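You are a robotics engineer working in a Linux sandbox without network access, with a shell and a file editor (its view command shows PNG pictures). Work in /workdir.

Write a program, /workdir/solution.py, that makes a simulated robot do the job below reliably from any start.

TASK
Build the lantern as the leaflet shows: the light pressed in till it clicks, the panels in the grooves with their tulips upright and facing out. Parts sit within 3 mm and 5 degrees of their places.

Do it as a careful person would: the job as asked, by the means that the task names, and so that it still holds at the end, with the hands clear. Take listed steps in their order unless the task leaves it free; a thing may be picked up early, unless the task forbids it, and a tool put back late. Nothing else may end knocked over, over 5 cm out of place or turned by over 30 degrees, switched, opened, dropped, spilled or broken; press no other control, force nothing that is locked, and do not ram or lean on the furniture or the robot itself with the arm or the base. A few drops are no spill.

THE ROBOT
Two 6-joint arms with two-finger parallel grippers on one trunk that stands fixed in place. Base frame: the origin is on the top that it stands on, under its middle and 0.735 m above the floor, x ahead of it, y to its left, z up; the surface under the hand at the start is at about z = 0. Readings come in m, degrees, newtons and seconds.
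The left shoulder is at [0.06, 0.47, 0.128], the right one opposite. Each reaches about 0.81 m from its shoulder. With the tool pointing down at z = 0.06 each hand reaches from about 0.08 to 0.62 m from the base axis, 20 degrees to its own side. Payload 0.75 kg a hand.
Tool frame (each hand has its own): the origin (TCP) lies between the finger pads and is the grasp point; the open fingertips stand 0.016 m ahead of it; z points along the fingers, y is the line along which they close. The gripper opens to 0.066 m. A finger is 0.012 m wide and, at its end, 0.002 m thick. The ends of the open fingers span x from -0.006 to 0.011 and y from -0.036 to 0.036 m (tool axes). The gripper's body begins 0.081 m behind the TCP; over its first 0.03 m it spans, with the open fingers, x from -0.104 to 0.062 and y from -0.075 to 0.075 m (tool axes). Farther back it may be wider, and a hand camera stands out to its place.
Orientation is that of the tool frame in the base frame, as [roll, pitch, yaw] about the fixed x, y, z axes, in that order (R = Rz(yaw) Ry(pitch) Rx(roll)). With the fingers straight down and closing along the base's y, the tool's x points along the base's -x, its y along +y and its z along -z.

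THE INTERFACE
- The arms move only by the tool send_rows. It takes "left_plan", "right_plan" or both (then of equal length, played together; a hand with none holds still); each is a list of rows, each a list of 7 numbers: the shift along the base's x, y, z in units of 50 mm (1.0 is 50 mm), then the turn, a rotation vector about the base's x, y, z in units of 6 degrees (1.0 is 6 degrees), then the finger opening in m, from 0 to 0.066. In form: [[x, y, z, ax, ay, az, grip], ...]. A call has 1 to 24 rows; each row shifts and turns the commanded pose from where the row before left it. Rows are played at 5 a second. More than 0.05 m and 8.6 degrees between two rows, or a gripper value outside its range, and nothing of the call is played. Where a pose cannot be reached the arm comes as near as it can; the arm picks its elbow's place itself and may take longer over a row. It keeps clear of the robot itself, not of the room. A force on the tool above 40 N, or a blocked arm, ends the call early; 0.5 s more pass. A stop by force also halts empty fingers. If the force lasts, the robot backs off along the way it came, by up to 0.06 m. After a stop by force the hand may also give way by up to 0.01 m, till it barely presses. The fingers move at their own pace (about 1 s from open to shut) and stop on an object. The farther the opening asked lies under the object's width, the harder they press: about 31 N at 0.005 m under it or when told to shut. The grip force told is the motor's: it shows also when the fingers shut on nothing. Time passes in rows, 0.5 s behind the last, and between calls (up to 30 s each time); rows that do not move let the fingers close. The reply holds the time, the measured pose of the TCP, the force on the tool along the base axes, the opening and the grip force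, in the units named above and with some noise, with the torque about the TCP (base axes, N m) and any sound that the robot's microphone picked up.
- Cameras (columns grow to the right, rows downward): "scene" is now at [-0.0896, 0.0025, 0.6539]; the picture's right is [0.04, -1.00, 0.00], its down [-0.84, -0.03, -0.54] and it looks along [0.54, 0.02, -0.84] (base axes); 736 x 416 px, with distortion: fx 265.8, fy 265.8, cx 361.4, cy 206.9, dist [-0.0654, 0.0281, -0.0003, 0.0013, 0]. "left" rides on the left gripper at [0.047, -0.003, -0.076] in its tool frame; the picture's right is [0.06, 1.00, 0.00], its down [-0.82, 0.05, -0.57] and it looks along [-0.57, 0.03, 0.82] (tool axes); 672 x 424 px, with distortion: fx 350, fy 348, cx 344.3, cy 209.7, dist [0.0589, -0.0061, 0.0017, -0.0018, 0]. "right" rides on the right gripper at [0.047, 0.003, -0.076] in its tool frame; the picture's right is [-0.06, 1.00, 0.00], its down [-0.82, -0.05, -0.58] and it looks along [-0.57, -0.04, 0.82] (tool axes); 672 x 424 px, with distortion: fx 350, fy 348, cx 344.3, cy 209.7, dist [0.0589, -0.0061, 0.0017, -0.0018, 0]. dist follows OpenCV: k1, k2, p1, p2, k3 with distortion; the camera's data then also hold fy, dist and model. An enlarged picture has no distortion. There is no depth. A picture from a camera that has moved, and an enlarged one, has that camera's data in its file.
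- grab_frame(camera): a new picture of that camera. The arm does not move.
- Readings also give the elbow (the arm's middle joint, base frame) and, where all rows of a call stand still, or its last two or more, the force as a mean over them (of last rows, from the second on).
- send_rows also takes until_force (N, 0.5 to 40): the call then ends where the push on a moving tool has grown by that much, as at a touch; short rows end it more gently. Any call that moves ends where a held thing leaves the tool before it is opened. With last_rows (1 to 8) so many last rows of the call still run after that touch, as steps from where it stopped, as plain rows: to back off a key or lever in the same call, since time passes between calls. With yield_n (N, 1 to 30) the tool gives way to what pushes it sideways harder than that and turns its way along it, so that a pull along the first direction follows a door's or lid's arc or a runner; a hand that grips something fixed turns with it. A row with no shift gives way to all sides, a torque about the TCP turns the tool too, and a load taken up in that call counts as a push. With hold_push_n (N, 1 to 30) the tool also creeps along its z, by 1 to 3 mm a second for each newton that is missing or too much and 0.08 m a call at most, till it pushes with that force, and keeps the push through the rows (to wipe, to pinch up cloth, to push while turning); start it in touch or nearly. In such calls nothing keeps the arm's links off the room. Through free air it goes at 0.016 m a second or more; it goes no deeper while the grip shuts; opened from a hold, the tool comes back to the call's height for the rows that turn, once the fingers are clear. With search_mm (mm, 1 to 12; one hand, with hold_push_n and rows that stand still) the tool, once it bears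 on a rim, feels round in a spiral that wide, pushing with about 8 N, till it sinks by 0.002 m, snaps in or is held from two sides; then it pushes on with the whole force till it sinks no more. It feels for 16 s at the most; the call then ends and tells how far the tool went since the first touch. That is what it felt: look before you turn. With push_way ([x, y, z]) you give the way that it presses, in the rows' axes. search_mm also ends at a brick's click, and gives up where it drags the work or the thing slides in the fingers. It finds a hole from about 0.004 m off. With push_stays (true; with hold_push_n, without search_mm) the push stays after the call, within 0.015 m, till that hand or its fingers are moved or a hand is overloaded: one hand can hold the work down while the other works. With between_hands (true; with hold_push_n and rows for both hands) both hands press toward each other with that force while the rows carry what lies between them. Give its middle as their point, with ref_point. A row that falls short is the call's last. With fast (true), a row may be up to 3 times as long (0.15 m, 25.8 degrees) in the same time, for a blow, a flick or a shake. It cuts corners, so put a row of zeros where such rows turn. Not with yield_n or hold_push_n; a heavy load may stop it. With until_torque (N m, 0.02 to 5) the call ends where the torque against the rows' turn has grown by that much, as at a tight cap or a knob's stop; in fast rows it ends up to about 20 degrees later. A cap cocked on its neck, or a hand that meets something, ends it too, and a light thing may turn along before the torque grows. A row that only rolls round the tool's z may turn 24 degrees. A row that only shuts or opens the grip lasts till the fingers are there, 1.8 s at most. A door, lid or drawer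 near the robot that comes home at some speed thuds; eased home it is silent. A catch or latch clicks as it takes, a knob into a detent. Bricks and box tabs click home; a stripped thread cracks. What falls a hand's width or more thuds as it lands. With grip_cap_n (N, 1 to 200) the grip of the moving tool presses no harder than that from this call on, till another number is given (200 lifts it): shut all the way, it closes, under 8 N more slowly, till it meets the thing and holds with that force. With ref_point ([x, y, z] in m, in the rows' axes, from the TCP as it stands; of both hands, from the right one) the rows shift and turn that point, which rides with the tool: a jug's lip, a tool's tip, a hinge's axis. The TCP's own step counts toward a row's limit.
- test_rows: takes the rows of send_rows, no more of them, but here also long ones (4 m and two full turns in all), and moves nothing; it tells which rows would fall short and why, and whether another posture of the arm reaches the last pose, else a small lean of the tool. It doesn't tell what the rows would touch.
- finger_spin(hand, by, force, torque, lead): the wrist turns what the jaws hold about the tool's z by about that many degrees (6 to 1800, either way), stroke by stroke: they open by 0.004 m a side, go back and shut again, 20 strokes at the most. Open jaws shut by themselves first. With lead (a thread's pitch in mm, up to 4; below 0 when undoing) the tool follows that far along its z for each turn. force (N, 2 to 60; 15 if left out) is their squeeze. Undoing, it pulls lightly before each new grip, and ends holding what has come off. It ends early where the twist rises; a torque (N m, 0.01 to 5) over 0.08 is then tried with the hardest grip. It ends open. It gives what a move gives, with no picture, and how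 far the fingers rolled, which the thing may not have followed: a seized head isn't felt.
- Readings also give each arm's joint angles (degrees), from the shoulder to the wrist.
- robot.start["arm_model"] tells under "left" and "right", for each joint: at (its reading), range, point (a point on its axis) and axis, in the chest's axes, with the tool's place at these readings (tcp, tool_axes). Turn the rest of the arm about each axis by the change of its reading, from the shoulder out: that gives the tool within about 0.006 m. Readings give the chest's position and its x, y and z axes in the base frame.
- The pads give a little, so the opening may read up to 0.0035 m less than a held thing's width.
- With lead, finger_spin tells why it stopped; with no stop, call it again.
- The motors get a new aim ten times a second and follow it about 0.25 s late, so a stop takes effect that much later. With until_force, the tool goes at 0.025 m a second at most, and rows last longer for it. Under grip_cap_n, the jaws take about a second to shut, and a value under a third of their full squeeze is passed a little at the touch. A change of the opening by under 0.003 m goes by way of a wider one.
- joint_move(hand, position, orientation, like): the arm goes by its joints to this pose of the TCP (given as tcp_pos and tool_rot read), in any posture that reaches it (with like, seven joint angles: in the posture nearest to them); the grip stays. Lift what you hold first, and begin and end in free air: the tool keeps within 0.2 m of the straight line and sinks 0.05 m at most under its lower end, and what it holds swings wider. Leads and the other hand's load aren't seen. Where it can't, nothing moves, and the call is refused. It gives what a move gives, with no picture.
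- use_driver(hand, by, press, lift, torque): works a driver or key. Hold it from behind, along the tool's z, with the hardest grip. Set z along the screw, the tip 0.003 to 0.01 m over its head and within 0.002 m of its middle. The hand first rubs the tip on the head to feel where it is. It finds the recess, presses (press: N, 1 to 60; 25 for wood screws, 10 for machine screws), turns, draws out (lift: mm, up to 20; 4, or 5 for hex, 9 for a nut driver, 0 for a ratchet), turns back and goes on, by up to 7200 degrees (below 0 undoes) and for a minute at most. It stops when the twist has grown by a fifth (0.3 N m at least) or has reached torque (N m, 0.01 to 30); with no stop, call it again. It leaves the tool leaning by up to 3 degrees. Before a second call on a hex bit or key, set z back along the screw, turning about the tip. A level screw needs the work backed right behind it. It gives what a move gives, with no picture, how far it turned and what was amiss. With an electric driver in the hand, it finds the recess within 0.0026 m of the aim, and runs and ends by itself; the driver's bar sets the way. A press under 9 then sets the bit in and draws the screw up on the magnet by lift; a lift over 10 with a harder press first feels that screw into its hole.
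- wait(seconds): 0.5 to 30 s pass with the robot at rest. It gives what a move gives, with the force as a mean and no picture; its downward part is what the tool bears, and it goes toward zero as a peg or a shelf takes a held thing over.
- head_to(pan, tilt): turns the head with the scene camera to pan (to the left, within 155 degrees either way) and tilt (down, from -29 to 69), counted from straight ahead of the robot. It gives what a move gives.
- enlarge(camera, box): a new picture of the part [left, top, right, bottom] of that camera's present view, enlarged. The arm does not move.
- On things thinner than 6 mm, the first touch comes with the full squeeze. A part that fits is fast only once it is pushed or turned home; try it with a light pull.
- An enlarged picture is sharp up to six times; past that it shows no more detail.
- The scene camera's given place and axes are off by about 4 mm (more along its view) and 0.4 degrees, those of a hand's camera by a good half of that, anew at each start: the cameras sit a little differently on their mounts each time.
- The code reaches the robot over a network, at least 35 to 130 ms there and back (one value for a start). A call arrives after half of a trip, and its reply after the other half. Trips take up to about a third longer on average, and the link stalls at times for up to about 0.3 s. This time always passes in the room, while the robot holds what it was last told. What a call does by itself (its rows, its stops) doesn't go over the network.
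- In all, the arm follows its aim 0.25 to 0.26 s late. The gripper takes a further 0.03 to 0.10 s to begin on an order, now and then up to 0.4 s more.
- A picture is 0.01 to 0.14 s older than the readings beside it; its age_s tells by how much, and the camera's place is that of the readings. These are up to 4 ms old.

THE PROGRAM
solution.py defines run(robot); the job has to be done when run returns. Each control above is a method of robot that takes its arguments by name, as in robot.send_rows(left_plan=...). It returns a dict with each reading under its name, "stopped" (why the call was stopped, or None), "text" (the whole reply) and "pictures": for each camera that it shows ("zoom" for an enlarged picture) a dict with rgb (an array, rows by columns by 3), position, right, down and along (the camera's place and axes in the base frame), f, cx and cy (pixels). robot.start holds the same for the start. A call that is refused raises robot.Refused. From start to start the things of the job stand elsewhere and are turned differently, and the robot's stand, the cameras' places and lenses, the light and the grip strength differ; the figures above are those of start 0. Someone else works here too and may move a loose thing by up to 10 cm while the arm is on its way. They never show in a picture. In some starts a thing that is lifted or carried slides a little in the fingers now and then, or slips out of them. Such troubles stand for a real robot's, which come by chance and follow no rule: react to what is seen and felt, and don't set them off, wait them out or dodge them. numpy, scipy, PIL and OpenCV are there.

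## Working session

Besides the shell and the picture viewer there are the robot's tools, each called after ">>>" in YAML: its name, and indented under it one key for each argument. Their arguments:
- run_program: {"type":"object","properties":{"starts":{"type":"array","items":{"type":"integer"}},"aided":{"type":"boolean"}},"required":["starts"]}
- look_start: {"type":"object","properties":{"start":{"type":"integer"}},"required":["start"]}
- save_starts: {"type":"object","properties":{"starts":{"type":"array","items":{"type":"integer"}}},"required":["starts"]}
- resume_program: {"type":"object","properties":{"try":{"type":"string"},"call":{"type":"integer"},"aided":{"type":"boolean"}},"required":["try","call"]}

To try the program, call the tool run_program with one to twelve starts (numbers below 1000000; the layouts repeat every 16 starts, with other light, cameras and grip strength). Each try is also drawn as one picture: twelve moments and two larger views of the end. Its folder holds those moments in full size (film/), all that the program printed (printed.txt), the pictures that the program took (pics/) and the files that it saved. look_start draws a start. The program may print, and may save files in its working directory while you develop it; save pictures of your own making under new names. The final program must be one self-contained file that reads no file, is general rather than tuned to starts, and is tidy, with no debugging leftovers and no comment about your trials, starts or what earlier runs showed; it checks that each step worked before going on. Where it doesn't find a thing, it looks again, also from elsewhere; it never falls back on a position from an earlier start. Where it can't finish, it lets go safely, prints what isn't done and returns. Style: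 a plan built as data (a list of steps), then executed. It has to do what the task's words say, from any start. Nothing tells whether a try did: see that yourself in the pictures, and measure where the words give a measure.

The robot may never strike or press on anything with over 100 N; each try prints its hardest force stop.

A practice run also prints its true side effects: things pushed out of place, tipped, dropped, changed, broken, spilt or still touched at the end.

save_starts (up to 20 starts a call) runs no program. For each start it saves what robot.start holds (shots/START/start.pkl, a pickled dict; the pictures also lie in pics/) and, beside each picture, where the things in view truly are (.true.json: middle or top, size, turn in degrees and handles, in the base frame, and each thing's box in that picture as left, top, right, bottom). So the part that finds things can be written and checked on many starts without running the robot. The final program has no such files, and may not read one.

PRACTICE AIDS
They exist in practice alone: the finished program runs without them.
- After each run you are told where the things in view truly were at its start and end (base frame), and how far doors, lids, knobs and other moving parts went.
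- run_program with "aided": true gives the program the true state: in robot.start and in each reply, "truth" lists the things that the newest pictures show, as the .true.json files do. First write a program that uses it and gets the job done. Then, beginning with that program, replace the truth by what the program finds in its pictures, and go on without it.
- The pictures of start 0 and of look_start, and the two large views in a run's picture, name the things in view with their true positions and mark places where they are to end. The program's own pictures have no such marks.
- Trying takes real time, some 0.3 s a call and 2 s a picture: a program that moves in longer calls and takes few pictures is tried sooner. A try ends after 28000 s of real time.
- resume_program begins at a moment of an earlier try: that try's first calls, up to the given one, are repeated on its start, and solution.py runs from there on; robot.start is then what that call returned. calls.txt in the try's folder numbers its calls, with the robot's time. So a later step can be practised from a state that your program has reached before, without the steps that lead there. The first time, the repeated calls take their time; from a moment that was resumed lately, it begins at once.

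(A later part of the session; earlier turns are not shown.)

```bash
cd /workdir && cat src/h_plan.py src/i_work.py src/y_main.py
```

```text
# ---------------------------------------------------------------- choosing grips
class Handling:
    """How a kind of part is handled (mm): its grips, each a cost and a tool pose in the part's axes; its width in
    the fingers; their opening on the way in and out; the height of the end that goes in first (tip); and the
    leeway with which that end has to be aimed (mm, degrees)."""

    def __init__(self, grips, width, opening, tip, leeway):
        self.grips, self.width, self.opening, self.tip, self.leeway = grips, width * MM, opening * MM, UP * tip * MM, leeway

    def fills(self, opening):
        """Whether shut fingers that stand this far apart have such a part between them."""
        return max(0.8 * MM, self.width - 5 * MM) < opening < self.width + 2.5 * MM


def grip_at(point, heading, tilt, roll, depth=0.0):
    """The tool pose that has the point (mm) between the middles of the pads, depth (mm) nearer the tips than the TCP."""
    return hand_pose(np.array(point) * MM, heading, tilt, roll) @ pose(np.array([-3, 0, -depth]) * MM)


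ROUND, QUARTERS, ROLLS = range(0, 360, 15), (0, 90, 180, 270), (0, 180)
HANDLING = {
    "light": Handling([(tilt / 15, grip_at((0, 0, 13), heading, tilt, roll, 12))
                       for heading in ROUND for tilt in (0, 10, 20, 30, 42) for roll in ROLLS[:1 + (tilt > 0)]],
                      50, 66, 0, (0.7, 0.7, 2, 1, 1, 3)),
    "post": Handling([(abs(tilt - 50) / 15 + (height - 70) / 25, grip_at((0, 0, height), heading, tilt, roll, 5))
                      for heading in QUARTERS for tilt in (30, 40, 45, 50, 55, 60) for height in (70, 85, 100, 115)
                      for roll in ROLLS], 20, 40, -TENON, (0.7, 0.7, 2, 0.8, 0.8, 1)),
    "panel": Handling([(tilt / 25 + abs(along) / 40, grip_at((0, along * np.sign(heading), PANEL_HEIGHT - 14), heading, tilt, roll, 6))
                       for heading in (90, -90) for tilt in (0, 10, 20, 30, 35, 40, 45, 50) for along in (0, 12, 22)
                       for roll in ROLLS], 3, 22, 0, (0.7, 0.7, 2, 0.7, 0.7, 0.4)),
    "frame": Handling([(tilt / 30, pose(yaw=side) @ grip_at((0, (WINDOW + 70) / 2, FRAME_THICK / 2), heading, tilt, roll, 6))
                       for side in QUARTERS for heading in (0, 180) for tilt in (0, 10, 20, 30, 40, 50) for roll in ROLLS],
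                      70 - WINDOW, 44, 0, (0.7, 0.7, 2, 0.6, 0.6, 0.4)),
    "lid": Handling([(tilt / 20, grip_at((0, 0, LID_THICK + 17), heading, tilt, roll, 8))
                     for heading in ROUND for tilt, roll in ((0, 0), (15, 0), (15, 180), (30, 0), (45, 0))],
                    21, 42, -LID_PLUG, (0.7, 0.7, 2, 1, 1, 0.6)),
}
OVER = 0.022  # how far a part is held over the mouth of its seat
BACK = 0.04  # how far the open hand comes in, and leaves, along its fingers


class Seat:
    """A place for a part: the poses, in the axes of a base, that all make it, and how deep the part sinks into it."""

    def __init__(self, base, places, depth):
        self.base, self.places, self.depth = base, places, depth


class Move:
    """One way to take a part from its origin to a seat: the arm, its grip, and the postures at both ends."""

    def __init__(self, cost, part, origin, seat, arm, grip, start, end):
        self.cost, self.part, self.origin, self.seat = cost, part, origin, seat
        self.arm, self.grip, self.start, self.end = arm, grip, start, end


def backed(tool, far=BACK):
    return tool @ pose((0, 0, -far))


def lift_from(depth):
    return max(0.028, depth + 0.016)


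class Planner(Watcher):
    """Finds grips with which an arm can take a part and put it down without touching anything else."""

    @staticmethod
    def posture(arm, tool, rise, margin=4):
        """The posture for a tool pose and its strain, if the arm can also hold that pose raised by `rise`."""
        ends = [arm.joints_for(where, np.array([0, 0, 90, 0, 60, 0])) if arm.chain.postures(where, 0) else None
                for where in (tool, raised(tool, rise))]
        if any(joints is None or arm.chain.spare(joints) < margin or joints[4] < 8 + margin for joints in ends):
            return None, np.inf
        return ends[0], max(8 / max(arm.chain.spare(q), 1) + (18 / q[4]) ** 2 + (q[3] / 90) ** 2 + (q[5] / 150) ** 2
                            for q in ends)

    def room(self, arm, part, joints, rise):
        """The clearance of a hand that comes in open to the posture, and of the shut hand above it."""
        handling, tool = HANDLING[part.name], arm.tool_at(joints)
        inward, upward = arm.line(joints, backed(tool)), arm.line(joints, raised(tool, rise))
        if inward is None or upward is None:
            return -1.0
        return min(self.clearance(arm, [joints, *inward], handling.opening, spare=[part], enough=0.012, alone=True),
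                   self.clearance(arm, upward, handling.width, spare=[part], enough=0.012, alone=True))

    def sunk(self, part):
        """How far the part has to rise to be free of all that it stands in."""
        skin = apply(part.where, part.shape.skin())
        others = [body for body in self.things if body is not part and distance(skin, body).min() < 0.03]
        return next((rise for rise in np.arange(0, 0.15, 0.002)
                     if all(distance(skin + UP * (rise + 0.006), body).min() > 0.005 for body in others)), 0.15)

    def moves(self, part, seat):
        """The ways to take the part from where it is to the seat, cheapest first."""
        handling, options = HANDLING[part.name], []
        origin = Seat(Body("table", where=pose()), [part.where], self.sunk(part))
        lift, lower = lift_from(origin.depth), seat.depth + OVER
        body = Body(part.name, part.shape, pose())
        skin = hand_shape(handling.opening).skin()
        for arm, (cost, grip) in itertools.product(self.arms, handling.grips):
            start, strain = self.posture(arm, part.where @ grip, lift)
            if start is not None and distance(apply(grip, skin[skin[:, 2] < -0.06]), body).min() > 0.008:
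                for place in seat.places:
                    end, more = self.posture(arm, seat.base.where @ place @ grip, lower)
                    if end is not None:
                        options.append(Move(cost + 0.5 * strain + more, part, origin, seat, arm, grip, start, end))
        rooms, ready = {}, []
        for move in sorted(options, key=lambda option: option.cost):
            while ready and ready[0].cost < move.cost:
                yield ready.pop(0)
            if id(move.start) not in rooms:
                rooms[id(move.start)] = self.room(move.arm, part, move.start, lift)
            room = rooms[id(move.start)]
            if room > 1.5 * MM:
                room = min(room, self.room(move.arm, part, move.end, lower))
            if room > 1.5 * MM:
                move.cost += (0.012 / room - 1) * 0.9
                ready = sorted(ready + [move], key=lambda option: option.cost)
        yield from ready


# ---------------------------------------------------------------- handling the parts
class Spot:
    """A place in the lantern (mm, degrees): a position that is then turned about the middle to its side, how deep
    the part sinks into it, and the turns of the part that all fit."""

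    def __init__(self, position, depth, side=0, turns=(0,)):
        self.places = [pose(yaw=side) @ pose(np.array(position) * MM, yaw=yaw) for yaw in turns]
        self.depth = depth * MM


class Builder(Planner):
    """Takes the parts and fits them."""

    def __init__(self, robot):
        super().__init__(robot)
        self.fitted = {}  # for each part in the lantern, its place in the plinth's axes
        self.move = None  # the move that is under way

    def seat(self, spot):
        return Seat(self.thing("plinth"), spot.places, spot.depth)

    def loose(self, name):
        return [body for body in self.things if body.name == name and body not in self.fitted]

    @staticmethod
    def sits(part, seat):
        """The place of the seat in which the part was last seen, or None."""
        for place in seat.places:
            off = gap(seat.base.where @ place, part.where)
            if norm(off[:3]) < 2.7 and norm(off[3:5] if part.name == "light" else off[3:]) < 4.5:
                return place
        return None

    def guides(self, part, goal):
        """The fitted parts that guide this one into its place."""
        name, reach = {"panel": ("post", 0.07), "frame": ("post", 0.1), "lid": ("frame", 0.02)}.get(part.name, ("", 0))
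        return [other for other in self.fitted if other.name == name and norm(other.where[:2, 3] - goal[:2, 3]) < reach]

    def guided(self, part, base, place):
        """The place as the guiding parts offer it, where they truly stand."""
        guides = self.guides(part, base.where @ place)
        if not guides:
            return base.where @ place
        plinth = self.thing("plinth").where
        marks = np.array([(0, 0, POST)] if len(guides) > 1 else [(*corner, 0) for corner in square(WINDOW)]) * MM
        meant = np.vstack([apply(plinth @ self.fitted[guide], marks) for guide in guides]) @ [1, 1j, 0]
        seen = np.vstack([apply(guide.where, marks) for guide in guides]) @ [1, 1j, 0]
        shift, yaw = (seen.mean() - meant.mean()) / MM, np.angle(np.vdot(meant - meant.mean(), seen), deg=True)
        return nudged(base.where @ place, [shift.real, shift.imag, 0, 0, 0, yaw])

    def choose(self, name, spot, via):
        """The best move of a loose part to the spot or, where that is out of easy reach, to the spot `via`."""
        def best(seat):
            options = [next(self.moves(part, seat), None) for part in self.loose(name)]
            return min(filter(None, options), key=lambda option: option.cost, default=None)

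        move = best(self.seat(spot))
        if via and (move is None or move.cost > 6) and all(self.sits(part, self.seat(via)) is None for part in self.loose(name)):
            move = best(self.seat(via)) or move
        if move is None:
            raise Trouble(f"no arm can bring a {name} to its place")
        return move

    def take(self, move):
        """Grips the part and lifts it clear."""
        arm, part, handling = move.arm, move.part, HANDLING[move.part.name]
        P('take',part.name,move.arm.side,move.cost,move.start.round(),move.end.round())
        self.move, before = move, part.where
        self.park(self.other(arm))
        self.travel(arm, arm.line(move.start, backed(arm.tool_at(move.start)))[-1], handling.opening)
        part.doubt = part.doubt + self.play_of(part, 0.7)
        if self.observe([part], [arm])[0] < SEEN or norm(gap(before, part.where)) > 8:
            raise Trouble(f"the {part.name} is no longer where it was")
        target = part.where @ move.grip
        arm.move(backed(target, 0.025))
        arm.move(target, 0.008)
        if arm.trim(target) > 4 * MM:
            raise Trouble(f"the hand does not get round the {part.name}")
        arm.set_grip(0.0)
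        if not handling.fills(arm.opening):
            raise Trouble(f"the fingers missed the {part.name}")
        arm.load, arm.hold = part, inverse(arm.tool) @ part.where
        arm.move(raised(arm.tool, lift_from(move.origin.depth)), 0.005)
        self.check_load(arm)

    def check_load(self, arm, watchers=(), guides=(), focus=None, play=1.5):
        """Finds how the part truly sits in the hand."""
        arm.load.doubt = self.play_of(arm.load, play)
        for guide in guides:
            guide.doubt = doubt_of(0.4, tilt=0.4)
        if not HANDLING[arm.load.name].fills(arm.opening) or self.observe([arm.load, *guides], [arm, *watchers], focus)[0] < SEEN:
            raise Trouble(f"the {arm.load.name} is not in the hand as it should be")

    def post_watcher(self, worker, points, postures):
        """Takes the idle hand to where its camera sees the points, out of the worker's way; returns it in a list."""
        arm, middle = self.other(worker), points.mean(0)
        busy = [body for joints in postures for body in worker.bodies(joints)]
        self.fixtures += busy
        options = []
        for joints in itertools.islice(self.standpoints(arm, middle, (0.22, 0.27, 0.32), (0, -30, 30, -55, 55), (35, 50, 20)), 14):
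            eye = (arm.tool_at(joints) @ arm.mount)[:3, 3]
            blind = np.any([hidden(points, eye, body) for body in busy[:5] + self.things], axis=0).mean()
            shading = np.any([hidden(points, self.head.where[:3, 3], body) for body in arm.bodies(joints)], axis=0).mean()
            alike = unit(eye - middle) @ unit(self.head.where[:3, 3] - middle)
            options.append((2 * blind + 2 * shading + 2 * norm(eye - middle) + alike ** 2 + (joints[3] / 110) ** 2, joints))
        del self.fixtures[-len(busy):]
        for _, joints in sorted(options, key=lambda option: option[0])[:3]:
            if self.route(arm, joints):
                self.travel(arm, joints)
                return [arm]
        return []

    def reachable(self, arm, seat):
        """The place of the seat that the arm best reaches with the part as it holds it, and its posture there."""
        options = []
        for place in seat.places:
            joints, strain = self.posture(arm, seat.base.where @ place @ inverse(arm.hold), seat.depth + OVER, 0)
            if joints is not None:
                options.append((strain + 0.01 * norm(joints - self.move.end), place, joints))
        return next(((place, joints) for _, place, joints in sorted(options, key=lambda option: option[0])
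                     if self.room(arm, arm.load, joints, seat.depth + OVER) > -1 * MM), (None, None))

    def put(self, arm, seats):
        """Carries the part to the first of the seats that the arm reaches, leads it in and lets go."""
        part, handling = arm.load, HANDLING[arm.load.name]
        for seat in seats:
            place, end = self.reachable(arm, seat)
            if place is not None:
                break
        else:
            raise Trouble(f"the {part.name} can't be held over its place")
        goal = seat.base.where @ place
        self.travel(arm, arm.line(end, raised(arm.tool_at(end), seat.depth + OVER))[-1])
        corners = part.shape.corners()
        rim = apply(raised(goal, seat.depth), corners * [1, 1, 0] + handling.tip)
        rim += (rim - rim.mean(0)) * 0.01 / np.abs(corners[:, :2]).max() + np.where(corners[:, 2:] > 0.005, 0.012, 0.002) * UP
        watchers = self.post_watcher(arm, rim, [arm.joints, end])
        guides, focus = self.guides(part, goal), np.vstack([around(point, 0.022) for point in rim])
        if not self.track(self.thing("plinth")):
            raise Trouble("the plinth is no longer where it was")
        self.check_load(arm, watchers, guides, np.vstack([focus, extent(part)]), 2.5)
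        self.enter(arm, seat, place, lambda: self.check_load(arm, watchers, guides, focus, 0.8))
        self.push_home(arm, seat, place)
        self.let_go(arm)
        part.where, part.doubt = seat.base.where @ place, self.play_of(part, 0.5) + doubt_of(0, 2)
        if self.observe([part], [arm, *watchers])[0] < SEEN:
            self.lose(part)
            raise Trouble(f"the {part.name} does not sit in its place")
        P('  DONE',gap(seat.base.where@place,part.where).round(1),self.heard)

    @staticmethod
    def heights(part, goal):
        """How high the corners of the part's tip are over their places."""
        corners = part.shape.corners() * [1, 1, 0] + HANDLING[part.name].tip
        return (apply(part.where, corners) - apply(goal, corners))[:, 2]

    def enter(self, arm, seat, place, look):
        """Gets the tip of the held part into the seat's mouth, lifting it off and aiming anew after each miss."""
        part, handling, bias = arm.load, HANDLING[arm.load.name], np.zeros(3)

        def mouth():
            return raised(self.guided(part, seat.base, place), seat.depth)

        for _ in range(8):
            landing = arm.path_to(shifted(mouth(), -bias) @ inverse(arm.hold))[-1]
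            hover = arm.tool_at(landing + arm.swing(landing, (PEG + 3 if part.name == "panel" else 6) * MM))
            arm.move(hover, 0.006)
            arm.trim(hover, apply(arm.hold, handling.tip), handling.leeway)
            held = apply(arm.hold, handling.tip)
            look()
            if norm(apply(arm.hold, handling.tip) - held) > 2.5 * MM:
                continue
            arm.stab(shifted(mouth(), -bias) @ inverse(arm.hold), apply(arm.hold, handling.tip), 7 * MM,
                     np.multiply(handling.leeway, [0.3, 0.3, 0.3, 1, 1, 1]))
            look()
            miss = apply(part.where, handling.tip) - apply(mouth(), handling.tip)
            P('  stab',gap(mouth()@pose(handling.tip),part.where@pose(handling.tip)).round(1),arm.force)
            if self.heights(part, mouth()).max() < -2 * MM or (seat.depth < 3 * MM and (
                    miss[2] < 1.3 * MM - seat.depth or norm(miss * [1, 1, 0.5]) < 0.7 * MM)):
                return
            bias = np.clip(bias + 0.5 * miss * [1, 1, 0], -2 * MM, 2 * MM)
        raise Trouble(f"the {part.name} does not go in")

    def push_home(self, arm, seat, place):
        """Leads the held part down till it is home or sinks no more."""
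        part, stalls = arm.load, 0
        height = self.heights(part, seat.base.where @ place).mean()
        while height > 1.5 * MM and stalls < 2 and seat.depth > 3 * MM:
            aimed = max(height - 0.025, -0.001 - 0.005 * stalls)
            arm.follow(arm.path_to(raised(self.guided(part, seat.base, place), aimed) @ inverse(arm.hold), 0.004), touching=True)
            P('  push',aimed/MM,gap(self.guided(part,seat.base,place),part.where).round(1),arm.force)
            before, height = height, self.heights(part, seat.base.where @ place).mean()
            stalls += before - height < 1 * MM
        if height > 8 * MM:
            raise Trouble(f"the {part.name} has jammed")

    @staticmethod
    def let_go(arm):
        """Eases the hand, opens it and takes it away from the part."""
        handling = HANDLING[arm.load.name]
        arm.follow([arm.joints], touching=True)
        arm.load = None
        arm.set_grip(handling.opening)
        arm.move(backed(arm.tool), 0.008)

    def withdraw(self, arm):
        """Takes a hand, with what it still holds, out of whatever it is close to."""
        part = arm.load
        if part and not HANDLING[part.name].fills(arm.opening):
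            arm.load = None
            self.lose(part)
        if arm.load:
            path = arm.line(arm.joints, raised(arm.tool, self.sunk(part) + 0.012), 0.005)
        else:
            if arm.grip == 0:
                arm.set_grip(min(Arm.OPEN, max(arm.opening + 0.012, HANDLING[self.move.part.name].opening)))
            path = self.clearance(arm, [arm.joints]) < 0.012 and arm.line(arm.joints, backed(arm.tool), 0.008)
        if path:
            arm.glide(path)

    def recover(self):
        """Gets the hands clear after a mishap, and finds out where the things are now."""
        for arm in self.arms:
            self.withdraw(arm)
        for arm in sorted(self.arms, key=lambda one: one.load is not None):
            self.park(arm)
        if self.surveyed:
            self.review([part for name in HANDLING for part in self.loose(name) if all(part is not arm.load for arm in self.arms)])

    # the kinds of step
    def fit(self, name, spot, via=None):
        """Brings a part of this kind to the spot."""
        for _ in range(4):
            if self.move and self.move.arm.load:
                self.check_load(self.move.arm, play=3.0)
            else:
                for part in self.loose(name):
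                    place = self.sits(part, self.seat(spot))
                    if place is not None:
                        self.fitted[part] = place
                        return
                self.take(self.choose(name, spot, via))
            self.put(self.move.arm, [self.move.seat, self.move.origin])
        raise Trouble(f"the {name} does not stay in its place")

    def press(self, name, spot):
        """Presses on the middle of a part that lies over the spot till it clicks in."""
        part, seat = self.thing(name), self.seat(spot)
        if not self.track(seat.base):
            raise Trouble("the plinth is no longer where it was")
        top = apply(part.where, UP * LIGHT_HEIGHT * MM)
        options = [(arm, grip_at(top / MM, heading, tilt, 0, 16), tilt / 10)
                   for arm in self.arms for heading in ROUND for tilt in (0, 15, 30)]
        arm, tool, _ = min(options, key=lambda option: self.posture(option[0], option[1], 0.03)[1] + option[2])
        above = self.posture(arm, raised(tool, 0.02), 0)[0]
        if above is None:
            raise Trouble(f"no arm reaches the {name}")
        self.park(self.other(arm))
        self.travel(arm, above, 0.008)
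        arm.move(raised(tool, 0.008))
        arm.trim(raised(tool, 0.008))
        for depth in range(8, 44, 4):
            if "snap" in self.heard or arm.force[2] > 34:
                break
            arm.follow(arm.path_to(raised(tool, -depth * MM), 0.004 if depth == 8 else 0.1), touching=True)
            P('  press',depth,gap(tool,arm.tool).round(1),arm.force,self.heard)
        arm.move(raised(tool, 0.03))
        arm.set_grip(Arm.OPEN)
        part.where, part.doubt = seat.base.where @ seat.places[0], self.play_of(part, 0.5) + doubt_of(0, 3)
        if self.observe([part], [arm])[0] < SEEN or self.sits(part, seat) is None or "snap" not in self.heard:
            raise Trouble(f"the {name} has not clicked in")
        P('  DONE',gap(seat.base.where@seat.places[0],part.where).round(1),self.heard)
        self.fitted[part] = seat.places[0]

    def inspect(self):
        """Takes the hands away and checks that the parts that can be seen from outside still sit in their places."""
        for arm in self.arms:
            self.park(arm)
        plinth = self.thing("plinth")
        if not self.track(plinth):
            raise Trouble("the plinth is no longer where it was")
        for part in self.fitted:
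            part.doubt = self.play_of(part, 0.4)
        for part, score in zip(self.fitted, self.observe(list(self.fitted))):
            if self.match.count(part) > 80 and (score < SEEN or self.sits(part, Seat(plinth, [self.fitted[part]], 0)) is None):
                raise Trouble(f"a {part.name} is out of its place")

    def give_up(self):
        """Puts back what is still held, and takes the hands away."""
        for arm in self.arms:
            with contextlib.suppress(Trouble):
                self.withdraw(arm)
                if arm.load:
                    self.put(arm, [self.move.origin])
            with contextlib.suppress(Trouble):
                if arm.load:
                    self.set_down(arm)
                self.park(arm)

    def set_down(self, arm):
        """Lowers the held part straight down till something bears it, and lets go."""
        for _ in range(30):
            before = arm.tool
            arm.follow(arm.path_to(raised(before, -0.012), 0.004), touching=True)
            if before[2, 3] - arm.tool[2, 3] < 0.004:
                break
        self.let_go(arm)


# ---------------------------------------------------------------- the job
def plan():
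    """The leaflet's steps, each a title, an action and its arguments. Posts and panels begin with the place that is
    farthest from their rack; the left panel may change hands in the far grooves."""
    posts = {where: Spot((-CORNER, -CORNER, 0), TENON, side)
             for where, side in (("far right", 90), ("near right", 0), ("far left", 180), ("near left", 270))}
    panels = {where: Spot((-CORNER, 0, 0), POST, side) for where, side in (("left", 270), ("far", 180), ("near", 0), ("right", 90))}
    return [("find the parts", Builder.survey),
            ("lay the light in its recess", Builder.fit, "light", Spot((0, 0, -CATCH_DEPTH), CATCH_DEPTH, turns=ROUND)),
            ("press the light in", Builder.press, "light", Spot((0, 0, -RECESS_DEPTH), RECESS_DEPTH)),
            *[(f"stand the {where} post", Builder.fit, "post", spot) for where, spot in posts.items()],
            *[(f"slide in the {where} panel", Builder.fit, "panel", spot, panels["far"] if where == "left" else None)
              for where, spot in panels.items()],
            ("set the frame on the pegs", Builder.fit, "frame", Spot((0, 0, POST), PEG, turns=QUARTERS)),
            ("put the lid on", Builder.fit, "lid", Spot((0, 0, POST + FRAME_THICK), LID_PLUG, turns=QUARTERS)),
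            ("check the lantern", Builder.inspect)]


def carry_out(builder, title, action, *arguments):
    """Does one step, trying again after a mishap; tells whether it is done."""
    for attempt in range(6):
        try:
            if attempt:
                builder.recover()
            action(builder, *arguments)
            return True
        except Trouble as trouble:
            print(f"{title}: {trouble}")
            P('TROUBLE',builder.robot.n,title,trouble)
    return False


def run(robot):
    builder, steps = Builder(robot), plan()
    while steps and carry_out(builder, *steps[0]):
        steps.pop(0)
    if steps:
        builder.give_up()
        print("Not done:", "; ".join(step[0] for step in steps))
    else:
        print("The lantern is built.")
```

```bash
cd /workdir && cat e2.py && wc -l runs/022_start33/out.txt && grep -v "would fall short" runs/022_start33/out.txt | cut -c1-220 | tail -70; echo; grep "would fall short" runs/022_start33/out.txt | cut -c1-420 | head -5
```

```text
def run(robot):
    rig=resumed(robot);part=rig.thing('light');arm=rig.arms[1];rig.park(arm);k=0
    for h in range(0,360,15):
      for t in (0,10,20,30,42,55):
        for r in (0,180):
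          g=grip_at((0,0,13),h,t,r,12);q,s=rig.posture(arm,part.where@g,.03)
          if q is None: continue
          c=rig.room(arm,part,q,.03)
          if c<-0.002: continue
          up=arm.joints_for(raised(part.where@g,.2),q)
          if up is None: continue
          ps=[arm.chain.forward(j) for j in [*np.linspace(arm.aim,up,8),arm.line(q,backed(part.where@g))[-1],q]]
          rows=[[*(gap(a,b)/[50,50,50,6,6,6]).tolist(),.066] for a,b in zip(ps,ps[1:])]
          rep=rig.robot.test_rows(right_plan=rows);P(h,t,r,round(c*1000,1),q.round(),rep['text'][:400].replace('\n',' | '))
    P(rep.keys())
76 runs/022_start33/out.txt
195 20 180 -1.5 [ 39. -11. 147.  10.  64.  17.] every row is in reach
195 30 0 -1.2 [  37.   -5.  143.   12.   70. -166.] every row is in reach
195 30 180 -1.5 [ 36.  -3. 142.  12.  70.  13.] every row is in reach
195 42 0 -1.4 [  34.    5.  137.   13.   78. -169.] every row is in reach
195 42 180 -1.2 [ 33.   7. 137.  13.  78.  10.] every row is in reach
210 10 180 -1.3 [ 46. -19. 151.   4.  58.  13.] every row is in reach
210 20 0 -1.3 [  45.  -12.  147.    6.   65. -169.] every row is in reach
210 20 180 -1.5 [ 44. -10. 145.   6.  64.   9.] every row is in reach
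225 10 180 0.2 [ 50. -18. 150.   2.  58.   3.] every row is in reach
225 20 180 -1.4 [ 49. -10. 145.   2.  65.   2.] every row is in reach
240 10 180 -0.7 [ 53. -18. 150.  -1.  58.  -7.] every row is in reach
240 20 180 -1.5 [ 54.  -9. 145.  -1.  65.  -6.] every row is in reach
255 10 180 -0.5 [ 56. -19. 151.  -3.  58. -18.] every row is in reach
255 20 0 -1.3 [ 59. -12. 147.  -5.  65. 167.] every row is in reach
270 10 180 2.0 [ 60. -20. 151.  -5.  57. -28.] every row is in reach
270 20 0 2.0 [ 64. -14. 148.  -9.  64. 159.] every row is in reach
270 20 180 0.0 [ 64. -11. 147.  -9.  63. -21.] every row is in reach
285 20 180 -1.5 [ 69. -13. 148. -12.  62. -29.] every row is in reach
285 30 0 -1.4 [ 74.  -7. 146. -16.  68. 157.] every row is in reach
285 30 180 -1.5 [ 74.  -5. 144. -15.  68. -22.] every row is in reach
285 42 0 -1.4 [ 78.   3. 141. -18.  75. 163.] every row is in reach
285 42 180 -1.4 [ 78.   5. 139. -17.  75. -17.] every row is in reach
285 55 0 -1.5 [ 81.  13. 136. -19.  83. 167.] every row is in reach

135 55 0 -0.4 [  -2.    5.  150.   36.   74. -164.] right hand would fall short: row 8, 9 (row 8: the arm would meet the robot's body; short by 0.047 m and 0.0 degrees; no clear posture reaches the last pose from here)
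135 55 180 -1.7 [ -4.   7. 150.  35.  73.  14.] right hand would fall short: row 8, 9 (row 8: the arm would meet the robot's body; short by 0.047 m and 0.0 degrees; no clear posture reaches the last pose from here)
150 10 0 -1.6 [  40.  -26.  156.   12.   54. -118.] right hand would fall short: row 8, 9 (row 8: the arm would meet the robot's body; short by 0.026 m and 0.0 degrees; no clear posture reaches the last pose from here)
150 10 180 -1.6 [ 36. -26. 156.  12.  54.  58.] right hand would fall short: row 8, 9 (row 8: the arm would meet the robot's body; short by 0.029 m and 0.0 degrees; no clear posture reaches the last pose from here)
150 20 0 -1.6 [  28.  -20.  154.   20.   59. -135.] right hand would fall short: row 8, 9 (row 8: the arm would meet the robot's body; short by 0.029 m and 0.0 degrees; no clear posture reaches the last pose from here)
```

```bash
cd /workdir && cat dev.py ed.py s.sh o.sh res.sh synth.py t18.py rep.py; ls runs | tr '\n' ' '; du -sh runs; df -h . | tail -1
```

```text
import glob,json,pickle,sys,time
from PIL import Image
for _f in sorted(glob.glob('/workdir/src/[a-y]_*.py')): exec(compile(open(_f).read(),_f,'exec'))
np.set_printoptions(precision=2,suppress=True,linewidth=200)
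def loadpic(path):
    path=path.replace('.png','')
    d=json.load(open(path+'.json'));d['rgb']=np.array(Image.open(path+'.png').convert('RGB'));return d
def draw(view,bodies,scenery=(),scale=1,col=(0,255,255)):
    im=cv2.resize(view.rgb,None,fx=scale,fy=scale,interpolation=cv2.INTER_CUBIC)
    for b in bodies:
        t=Trace(view,b,list(bodies)+list(scenery),spacing=3)
        for p in t.pixels(): cv2.circle(im,tuple(np.round((p+0.5)*scale-0.5).astype(int)),1,col,-1)
    return im
def save(ims,cols=2,name='/workdir/pics/m.png',scale=1):
    if isinstance(ims,np.ndarray): ims=[ims];cols=1
    h=max(i.shape[0] for i in ims);w=max(i.shape[1] for i in ims)
    o=np.zeros((h*((len(ims)+cols-1)//cols),w*cols,3),np.uint8)
    for k,i in enumerate(ims): o[(k//cols)*h:(k//cols)*h+i.shape[0],(k%cols)*w:(k%cols)*w+i.shape[1]]=i
    if scale!=1:o=cv2.resize(o,None,fx=scale,fy=scale,interpolation=cv2.INTER_AREA)
    Image.fromarray(o).save(name)
def told(r,h): return pose(r[h+'_tcp_pos'],Rotation.from_euler('xyz',r[h+'_tool_rot'],degrees=True).as_matrix())
def fit_params(make,p0,pd,groups,scenery=(),sig=(4,3,2,1.2,0.9,0.9),priors=None):
    """groups: (views, body)"""
    p=np.array(p0,float);n=len(p);pri=priors or [b.where for _,b in groups]
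    for s in sig:
      for it in range(2):
        N=n+6*len(groups);H=np.zeros((N,N));g=np.zeros(N)
        H[:n,:n]=np.diag(1/np.array(pd,float)**2);g[:n]=H[:n,:n]@(np.array(p0)-p)
        sh=make(*p);alt=[make(*(p+1e-5*e)) for e in np.eye(n)]
        for i,(vs,b) in enumerate(groups):
            b.shape=sh;w=b.where
            sl=slice(n+6*i,n+6*i+6);P=np.linalg.inv(b.doubt);H[sl,sl]+=P;g[sl]+=P@gap(w,pri[i])
            for v in vs:
                t=Trace(v,b,scenery,spacing=3)
                if len(t)<3: continue
                t.feel(int(2.5*s)+1);off,wt=t.residuals(s)
                J=np.zeros((len(t),N));J[:,sl]=t.slopes(w[:3,3])
                mid=apply(w,sh.corners().mean(0)) if len(sh.solids) else w[:3,3]
                eye=apply(inverse(w),v.place[:3,3]);step=3*norm(mid-v.place[:3,3])/v.focal[0]
                allp=sh.edge_points(eye,step)[0]
                idx=[np.argmin(((allp-q)**2).sum(1)) for q in t.points]
                for k in range(n):
                    a=alt[k].edge_points(eye,step)[0]
                    if len(a)==len(allp): J[:,k]=((v.project(apply(w,a[idx]))-t.origin)*t.normal).sum(1)/1e-5
                wt=wt/s**2/np.sqrt(np.bincount(t.numbers)[t.numbers])
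                H+=J.T@(J*wt[:,None]);g+=J.T@(off*wt)
        d=np.linalg.solve(H,g);p+=d[:n]
        for i,(_,b) in enumerate(groups): b.where=nudged(b.where,d[n+6*i:n+6*i+6])
    return p,np.sqrt(np.diag(np.linalg.inv(H)))[:n]
def truth(s):
    T={}
    for c in('scene','left','right'):
        for x in json.load(open(f'/workdir/shots/{s%16}/pics/000_{c}.true.json'))['things']:
            L=T.setdefault(x['name'],[])
            if all(y['centre']!=x['centre'] for y in L): L.append(x)
    return T
exec(open('/workdir/devrun.py').read())
def P(*a): print(*[round(float(x),2) if isinstance(x,(float,np.floating)) else x for x in a],flush=True)
def rundir(t): return sorted(glob.glob(f'/workdir/runs/{t}*'),key=len)[0]
def readlog(t):
    f=open(rundir(t)+'/log.pkl','rb');L=[]
    while True:
        try: L.append(pickle.load(f))
        except EOFError: return L
class Replay:
    class Refused(Exception): pass
    def __init__(s,t):
        s.d=rundir(t);s.L=readlog(t);s.n=0;s.files={};fs=[f for f in sorted(glob.glob(s.d+'/pics/*.png'),key=lambda f:int(f.split('/')[-1].split('_')[0]))]
        first=fs[0].split('/')[-1].split('_')[0];s.files[0]={c:f'{s.d}/pics/{first}_{c}.png' for c in s.L[0][2]['pictures']}
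        fs=[f for f in fs if f not in s.files[0].values()]
        for k,(n,kw,r) in enumerate(s.L):
            if k and r['pictures']: s.files[k]={c:fs.pop(0) for c in r['pictures']}
        s.start=s.reply(0)
    def reply(s,k):
        r=dict(s.L[k][2]);r['pictures']={c:dict(p,rgb=np.array(Image.open(s.files[k][c]).convert('RGB'))) for c,p in r['pictures'].items()};return r
    def __getattr__(s,name):
        def f(**kw):
            s.n+=1
            if s.n>=len(s.L) or (s.L[s.n][0]!=name and not {name,s.L[s.n][0]}<={'enlarge','grab_frame'}): raise SystemExit(f'diverged at {s.n}: {name}')
            return s.reply(s.n)
        return f
class Fake0:
    def __init__(s): s.n=0
def state(t,n): return undump(open(f'{rundir(t)}/state_{n}.pkl','rb').read(),Fake0())
def pics(t,pat='*'): return sorted(glob.glob(f'{rundir(t)}/pics/{pat}.png'),key=lambda f:int(f.split('/')[-1].split('_')[0]))
def sub(p,*pairs):
    p='/workdir/src/'+p+'.py';s=open(p).read()
    for a,b in pairs:
        assert s.count(a)==1,(p,a,s.count(a));s=s.replace(a,b)
    open(p,'w').write(s)
def between(p,a,b,new):
    p='/workdir/src/'+p+'.py';s=open(p).read();assert s.count(a)==1,(a,s.count(a))
    i=s.index(a);j=s.index(b,i+len(a)) if b else len(s);open(p,'w').write(s[:i]+new+s[j:])
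#!/bin/bash
for d in /workdir/runs/$1*; do b=$(basename $d); echo "== $b stabs $(grep -c stab $d/out.txt) last: $(grep STEP $d/out.txt | tail -1)"; /workdir/o.sh $b | grep -E "^(TROUBLE|GIVE|ALL|[A-Za-z]*Error)" | cut -c1-170; done
#!/bin/bash
d=/workdir/runs/$1; [ -d $d ] || d=$(ls -d /workdir/runs/${1}* | head -1); sed 's/  */ /g; s/ [lr]\[.*//; s/\[ /[/g' $d/out.txt | cut -c1-200
#!/bin/bash
# res.sh try call extra.py
cd /workdir; python3 - "$1" "$2" > state_tmp.py <<'PY'
import sys,zlib,base64,glob
d=sorted(glob.glob(f'/workdir/runs/{sys.argv[1]}*'))[0]
print('STATE=%r\nCALL=%s'%(base64.b64encode(zlib.compress(open(f'{d}/state_{sys.argv[2]}.pkl','rb').read())),sys.argv[2]))
PY
shift; shift; ./build.sh state_tmp.py "$@"
from dev import *
class Fake:
    def __init__(s,k): s.start=pickle.load(open(f'/workdir/shots/{k%16}/start.pkl','rb'))
EXTRA={8:{'puck light':[{'centre':[.53,-.263,.019],'yaw':0}]},3:{'lantern lid':[{'centre':[.495,-.472,.027],'yaw':-132}]}}
def synth(k,cls=None):
    rig=(cls or Planner)(Fake(k));T=truth(k);T={**EXTRA.get(k,{}),**T};pl=T['lantern plinth'][0]['centre'];d=doubt_of(.3)
    add=lambda n,sh,w:rig.things.append(Body(n,sh,w,d))
    add('leaflet',leaflet_shape(),pose([pl[0]+.21,T['lantern leaflet'][0]['centre'][1],0]))
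    add('plinth',plinth_shape(),pose([*pl[:2],.028]))
    b=pose([pl[0]+.05,pl[1]+.28,0]);add('post board',post_board_shape(),b)
    for (x,y),yaw in zip(RACK_POSTS,(-90,180,0,0)): add('post',post_shape(),b@pose(np.array([x,y,25])*MM,yaw=yaw))
    pb=T['panel board'][0];b=pose([*pb['centre'][:2],0],yaw=pb['yaw']+90);add('panel board',panel_board_shape(),b)
    for (x,y) in RACK_PANELS: add('panel',panel_shape(),b@pose(np.array([x,y,9])*MM,turn([0,3,0])))
    add('frame',frame_shape(),pose([pl[0]+.095,pl[1]+.28,.021]))
    t=T['puck light'][0];add('light',light_shape(),pose(np.array(t['centre'])-[0,0,.014]))
    t=T['lantern lid'][0];add('lid',lid_shape(),pose(np.array(t['centre'])-[0,0,.011],yaw=t['yaw']))
    for yaw,o in((-90,.615-pl[1]),(0,pl[0]+.43)):
        w=Shape();w.solid((o/MM,-2000,-100),(2000,2000,2000));rig.fixtures.append(Body('wall',w,pose(yaw=yaw)))
    for a in rig.arms: a.joints=a.aim=np.array([5.0,-22,85,0,105,0])
    return rig
def show(m):
    t=m.arm.tool_at(m.end);return '%s%.1f t%d'%(m.arm.side[0],m.cost,round(180-tilt_of(t)))
if __name__=='__main__':
  for k in map(int,sys.argv[1:]):
    rig=synth(k,Builder);o=[];t0=time.time()
    for st in plan():
        if st[1] is not Builder.fit: continue
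        for _ in range(2):
            try: m=rig.choose(st[2],st[3],st[4] if len(st)>4 else None)
            except Trouble: o.append('NONE');break
            m.part.where=m.arm.tool_at(m.end)@inverse(m.grip);o.append(st[2][:2]+' '+show(m))
            p=rig.sits(m.part,rig.seat(st[3]))
            if p is not None: rig.fitted[m.part]=p;break
    print(k,'|'.join(o),'%.0fs'%(time.time()-t0),flush=True)
import rep,resource,sys
ns,R=rep.load(sys.argv[1]);ns['LAST']=2
try: ns['run'](R)
except SystemExit as e: print(e)
print(R.n,resource.getrusage(resource.RUSAGE_SELF).ru_maxrss/1024)
# replay a run's own solution.py offline: ns,R=load('012'); patch; ns['run'](R)
import dev,os
def load(t,current=False):
    R=dev.Replay(t);ns={'__name__':'sol'};src=open(R.d+'/solution.py').read()
    exec(compile(src,R.d+'/solution.py','exec'),ns);ns['P']=lambda *a:None;ns['check']=lambda rig:None
    return ns,R
002_start0 003_start0 004_start0 005_start0 006_start0 007_start0 008_start1 008_start11 008_start12 008_start13 008_start14 008_start15 008_start2 008_start3 008_start4 008_start5 008_start7 008_start8 009_start16 009_start17 009_start24 009_start30 010_start24 011_start0 012_start0 013_start0 014_start0 015_start0 016_start0 017_start0 018_start0 019_start0 020_start1 020_start12 020_start2 020_start3 021_start33 021_start34 021_start35 021_start37 021_start38 021_start40 021_start46 021_start47 022_start33 1.5G	runs
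/dev/vda        252G  3.2G   79G   4% /
```

```bash
cd /workdir && sed 's/right hand would fall short: //; s/the arm would meet the robot.s body/BODY/; s/no clear posture reaches the last pose from here/NCP/; s/  */ /g' runs/022_start33/out.txt | cut -c1-130; ./o.sh 021_start33 | tail -32
```

```text
135 55 0 -0.4 [ -2. 5. 150. 36. 74. -164.] row 8, 9 (row 8: BODY; short by 0.047 m and 0.0 degrees; NCP)
135 55 180 -1.7 [ -4. 7. 150. 35. 73. 14.] row 8, 9 (row 8: BODY; short by 0.047 m and 0.0 degrees; NCP)
150 10 0 -1.6 [ 40. -26. 156. 12. 54. -118.] row 8, 9 (row 8: BODY; short by 0.026 m and 0.0 degrees; NCP)
150 10 180 -1.6 [ 36. -26. 156. 12. 54. 58.] row 8, 9 (row 8: BODY; short by 0.029 m and 0.0 degrees; NCP)
150 20 0 -1.6 [ 28. -20. 154. 20. 59. -135.] row 8, 9 (row 8: BODY; short by 0.029 m and 0.0 degrees; NCP)
150 20 180 -1.6 [ 25. -19. 154. 20. 59. 42.] row 8, 9 (row 8: BODY; short by 0.032 m and 0.0 degrees; NCP)
150 30 0 -1.5 [ 19. -13. 152. 25. 64. -147.] row 8, 9 (row 8: BODY; short by 0.033 m and 0.0 degrees; NCP)
150 30 180 -0.3 [ 17. -11. 151. 25. 64. 31.] row 8, 9 (row 8: BODY; short by 0.035 m and 0.0 degrees; NCP)
150 42 0 0.9 [ 12. -3. 148. 28. 70. -157.] row 8, 9 (row 8: BODY; short by 0.038 m and 0.0 degrees; NCP)
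150 42 180 0.9 [ 10. -1. 148. 28. 70. 21.] row 8, 9 (row 8: BODY; short by 0.039 m and 0.0 degrees; NCP)
150 55 0 0.9 [ 7. 9. 145. 30. 77. -165.] row 8, 9 (row 8: BODY; short by 0.045 m and 0.0 degrees; NCP)
165 10 180 -1.3 [ 38. -23. 154. 11. 56. 46.] row 8, 9 (row 8: BODY; short by 0.028 m and 0.0 degrees; NCP)
165 20 0 1.2 [ 32. -17. 151. 17. 61. -144.] row 8, 9 (row 8: BODY; short by 0.025 m and 0.0 degrees; NCP)
165 20 180 4.3 [ 29. -16. 151. 17. 61. 33.] row 8, 9 (row 8: BODY; short by 0.027 m and 0.0 degrees; NCP)
165 30 0 4.8 [ 25. -10. 148. 21. 66. -153.] row 8, 9 (row 8: BODY; short by 0.013 m and 0.0 degrees; NCP)
165 30 180 4.7 [ 23. -8. 148. 21. 66. 25.] row 8, 9 (row 8: BODY; short by 0.026 m and 0.0 degrees; NCP)
165 42 0 5.3 [ 19. 1. 144. 23. 73. -161.] row 9 (row 9: BODY; short by 0.028 m and 0.0 degrees; NCP)
165 42 180 4.8 [ 18. 2. 143. 23. 73. 17.] row 9 (row 9: BODY; short by 0.026 m and 0.0 degrees; NCP)
165 55 0 3.6 [ 15. 12. 139. 25. 81. -167.] row 9 (row 9: BODY; short by 0.018 m and 0.0 degrees; NCP)
180 10 0 -1.1 [ 43. -23. 153. 8. 57. -142.] row 8, 9 (row 8: BODY; short by 0.015 m and 0.0 degrees; NCP)
180 10 180 -1.4 [ 40. -21. 153. 9. 57. 34.] row 8, 9 (row 8: BODY; short by 0.018 m and 0.0 degrees; NCP)
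180 20 0 -1.2 [ 36. -15. 149. 13. 62. -153.] row 9 (row 9: BODY; short by 0.036 m and 0.0 degrees; NCP)
180 20 180 -1.0 [ 34. -13. 149. 13. 62. 25.] row 9 (row 9: BODY; short by 0.031 m and 0.0 degrees; NCP)
180 30 0 -0.8 [ 31. -7. 145. 16. 68. -160.] row 9 (row 9: BODY; short by 0.024 m and 0.0 degrees; NCP; it does with the tool turne
180 30 180 -1.4 [ 29. -5. 144. 16. 68. 19.] row 9 (row 9: BODY; short by 0.013 m and 0.0 degrees; NCP; it does with the tool turne
180 42 0 -1.2 [ 27. 3. 140. 18. 76. -165.] row 9 (row 9: BODY; short by 0.006 m and 0.0 degrees; NCP; it does with the tool turned
180 42 180 -1.4 [ 25. 5. 140. 18. 75. 14.] row 9 (row 9: BODY; short by 0.006 m and 0.0 degrees; NCP; it does with the tool turned
180 55 0 -1.2 [ 24. 14. 135. 20. 84. -169.] row 9 (row 9: BODY; short by 0.005 m and 0.0 degrees; NCP; it does with the tool turne
195 10 180 -1.4 [ 43. -20. 152. 7. 57. 24.] row 9 (row 9: BODY; short by 0.022 m and 0.0 degrees; NCP; it does with the tool turne
195 20 0 -1.5 [ 40. -13. 148. 10. 64. -161.] row 9 (row 9: BODY; short by 0.015 m and 0.0 degrees; NCP; it does with the tool turn
195 20 180 -1.5 [ 39. -11. 147. 10. 64. 17.] every row is in reach
195 30 0 -1.2 [ 37. -5. 143. 12. 70. -166.] every row is in reach
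195 30 180 -1.5 [ 36. -3. 142. 12. 70. 13.] every row is in reach
195 42 0 -1.4 [ 34. 5. 137. 13. 78. -169.] every row is in reach
195 42 180 -1.2 [ 33. 7. 137. 13. 78. 10.] every row is in reach
210 10 180 -1.3 [ 46. -19. 151. 4. 58. 13.] every row is in reach
210 20 0 -1.3 [ 45. -12. 147. 6. 65. -169.] every row is in reach
210 20 180 -1.5 [ 44. -10. 145. 6. 64. 9.] every row is in reach
225 10 180 0.2 [ 50. -18. 150. 2. 58. 3.] every row is in reach
225 20 180 -1.4 [ 49. -10. 145. 2. 65. 2.] every row is in reach
240 10 180 -0.7 [ 53. -18. 150. -1. 58. -7.] every row is in reach
240 20 180 -1.5 [ 54. -9. 145. -1. 65. -6.] every row is in reach
255 10 180 -0.5 [ 56. -19. 151. -3. 58. -18.] every row is in reach
255 20 0 -1.3 [ 59. -12. 147. -5. 65. 167.] every row is in reach
270 10 180 2.0 [ 60. -20. 151. -5. 57. -28.] every row is in reach
270 20 0 2.0 [ 64. -14. 148. -9. 64. 159.] every row is in reach
270 20 180 0.0 [ 64. -11. 147. -9. 63. -21.] every row is in reach
285 10 180 4.2 [ 62. -21. 152. -8. 57. -39.] row 9 (row 9: BODY; short by 0.023 m and 0.0 degrees; NCP; it does with the tool turn
285 20 0 -1.4 [ 68. -16. 150. -13. 62. 150.] row 9 (row 9: BODY; short by 0.018 m and 0.0 degrees; NCP; it does with the tool turn
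285 20 180 -1.5 [ 69. -13. 148. -12. 62. -29.] every row is in reach
285 30 0 -1.4 [ 74. -7. 146. -16. 68. 157.] every row is in reach
285 30 180 -1.5 [ 74. -5. 144. -15. 68. -22.] every row is in reach
285 42 0 -1.4 [ 78. 3. 141. -18. 75. 163.] every row is in reach
285 42 180 -1.4 [ 78. 5. 139. -17. 75. -17.] every row is in reach
285 55 0 -1.5 [ 81. 13. 136. -19. 83. 167.] every row is in reach
300 20 0 -1.4 [ 72. -18. 152. -16. 61. 141.] row 9 (row 9: BODY; short by 0.041 m and 0.0 degrees; NCP)
300 20 180 -1.4 [ 74. -16. 151. -16. 60. -37.] row 9 (row 9: BODY; short by 0.031 m and 0.0 degrees; NCP)
300 30 0 -1.5 [ 79. -10. 149. -20. 66. 151.] row 9 (row 9: BODY; short by 0.025 m and 0.0 degrees; NCP)
300 30 180 -1.4 [ 80. -8. 147. -20. 66. -28.] row 9 (row 9: BODY; short by 0.014 m and 0.0 degrees; NCP; it does with the tool tur
300 42 0 -1.5 [ 85. -0. 145. -23. 73. 159.] row 9 (row 9: BODY; short by 0.014 m and 0.0 degrees; NCP; it does with the tool turne
300 42 180 -1.4 [ 86. 2. 143. -22. 73. -21.] row 9 (row 9: BODY; short by 0.012 m and 0.0 degrees; NCP; it does with the tool turn
300 55 0 -1.5 [ 89. 11. 140. -24. 80. 164.] row 9 (row 9: BODY; short by 0.006 m and 0.0 degrees; NCP; it does with the tool turne
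300 55 180 -1.5 [ 90. 13. 139. -24. 80. -15.] row 9 (row 9: BODY; short by 0.005 m and 0.0 degrees; NCP; it does with the tool tur
315 20 0 -1.0 [ 76. -21. 154. -19. 58. 132.] row 8, 9 (row 8: BODY; short by 0.028 m and 0.0 degrees; NCP)
315 20 180 -1.4 [ 78. -19. 153. -19. 58. -46.] row 8, 9 (row 8: BODY; short by 0.025 m and 0.0 degrees; NCP)
315 30 0 -1.5 [ 85. -14. 152. -24. 64. 144.] row 8, 9 (row 8: BODY; short by 0.028 m and 0.0 degrees; NCP)
315 30 180 -1.5 [ 86. -11. 151. -24. 63. -34.] row 8, 9 (row 8: BODY; short by 0.024 m and 0.0 degrees; NCP)
315 42 0 -1.5 [ 93. -4. 149. -28. 70. 155.] row 9 (row 9: BODY; short by 0.033 m and 0.0 degrees; NCP)
315 42 180 -1.5 [ 93. -1. 148. -28. 70. -24.] row 9 (row 9: BODY; short by 0.027 m and 0.0 degrees; NCP)
315 55 0 -1.2 [ 98. 8. 145. -30. 77. 163.] row 9 (row 9: BODY; short by 0.026 m and 0.0 degrees; NCP)
330 30 0 -1.7 [ 90. -19. 156. -29. 61. 137.] row 8, 9 (row 8: BODY; short by 0.035 m and 0.0 degrees; NCP)
330 30 180 -1.7 [ 92. -16. 155. -28. 61. -40.] row 8, 9 (row 8: BODY; short by 0.033 m and 0.0 degrees; NCP)
330 42 0 -1.6 [100. -8. 154. -33. 67. 151.] row 8, 9 (row 8: BODY; short by 0.038 m and 0.0 degrees; NCP)
330 42 180 -1.7 [101. -5. 153. -33. 67. -27.] row 8, 9 (row 8: BODY; short by 0.038 m and 0.0 degrees; NCP)
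330 55 0 -1.6 [107. 4. 151. -35. 73. 162.] row 8, 9 (row 8: BODY; short by 0.045 m and 0.0 degrees; NCP)
dict_keys(['stopped', 'text', 'right hand would fall short', 'truth', 'pictures'])
 obs 153 post 0.87 [0. 0. -0. 0.1 -0. -0.3] 0.1s
 obs 154 post 0.85 [0. 0. -0.1 -0. -0. -0.3] 0.2s
 obs 155 panel 0.98 [0. 0.3 -0.3 0. 0.2 -0. ] 0.2s
 obs 156 panel 0.97 [-0.2 0. -0.2 0.2 0.1 0.1] 0.2s
 obs 157 panel 0.94 [-0.2 0.1 -0.2 0.3 0.2 0.3] 0.3s
 obs 158 panel 0.95 [0.1 -0.2 0.2 0.2 -0.2 0.3] 0.2s
 obs 159 frame 0.94 [-0. -0. 0.1 -0. 0. 0. ] 0.3s
 obs 160 lid 0.93 [0.2 -0.2 -0.3 0.1 0.1 0.2] 0.1s
take light right 3.35 [62. -21. 152. -7. 56. -36.] [71. 36. 71. -0. 83. -5.]
 obs 165 light 0.85 [0. -0. 0.1 -0.3 -0. -0. ]
 trim 167 [13.4 14.7 34.3] -> [12.3 11. 35.4] [2.2 -0.7 0.2] 5
TROUBLE 172 lay the light in its recess the hand does not get round the light
state 172
 obs 176 plinth 0.92 [-0.1 0. 0. -0. -0. -0. ] 0.1s
 obs 177 post board 0.65 [0.2 -0. -0. -0. 0. -0.1] 0.4s
 obs 178 panel board 0.63 [-0. 0.1 -0. 0. -0. 0. ] 0.4s
 obs 179 light 0.89 [0. -0.1 -0.3 0.3 0.1 0. ] 0.2s
 obs 180 post 0.93 [0.1 0.2 -0.1 0. -0. -0.1] 0.1s
 obs 181 post 0.94 [0. 0.1 -0.1 0. 0. 0. ] 0.2s
 obs 182 post 0.86 [0. 0.1 -0. 0.1 -0. -0.3] 0.1s
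 obs 183 post 0.86 [0. -0. -0.1 -0. -0. -0.2] 0.1s
 obs 184 panel 0.98 [0. 0.3 -0.3 0. 0.2 -0. ] 0.2s
 obs 185 panel 0.97 [-0.2 0. -0.2 0.2 0.1 0.1] 0.3s
 obs 186 panel 0.94 [-0.2 0. -0.2 0.3 0.1 0.3] 0.3s
 obs 187 panel 0.95 [0.1 -0.2 0.2 0.2 -0.2 0.3] 0.2s
 obs 188 frame 0.95 [-0. -0. 0.1 -0. 0. 0. ] 0.3s
 obs 189 lid 0.92 [0.2 -0.2 -0.3 0.1 0.1 0.2] 0.2s
take light right 3.56 [62. -21. 152. -7. 57. -36.] [71. 36. 71. -0. 83. -5.]
 obs 194 light 0.85 [0.1 -0.1 0.1 -0.3 -0.1 -0. ]
 trim 196 [13.1 13. 32.6] -> [14.4 12.3 34.1] [2.9 -1.5 -0.2] 5
TROUBLE 201 lay the light in its recess the hand does not get round the light
GIVE UP
```

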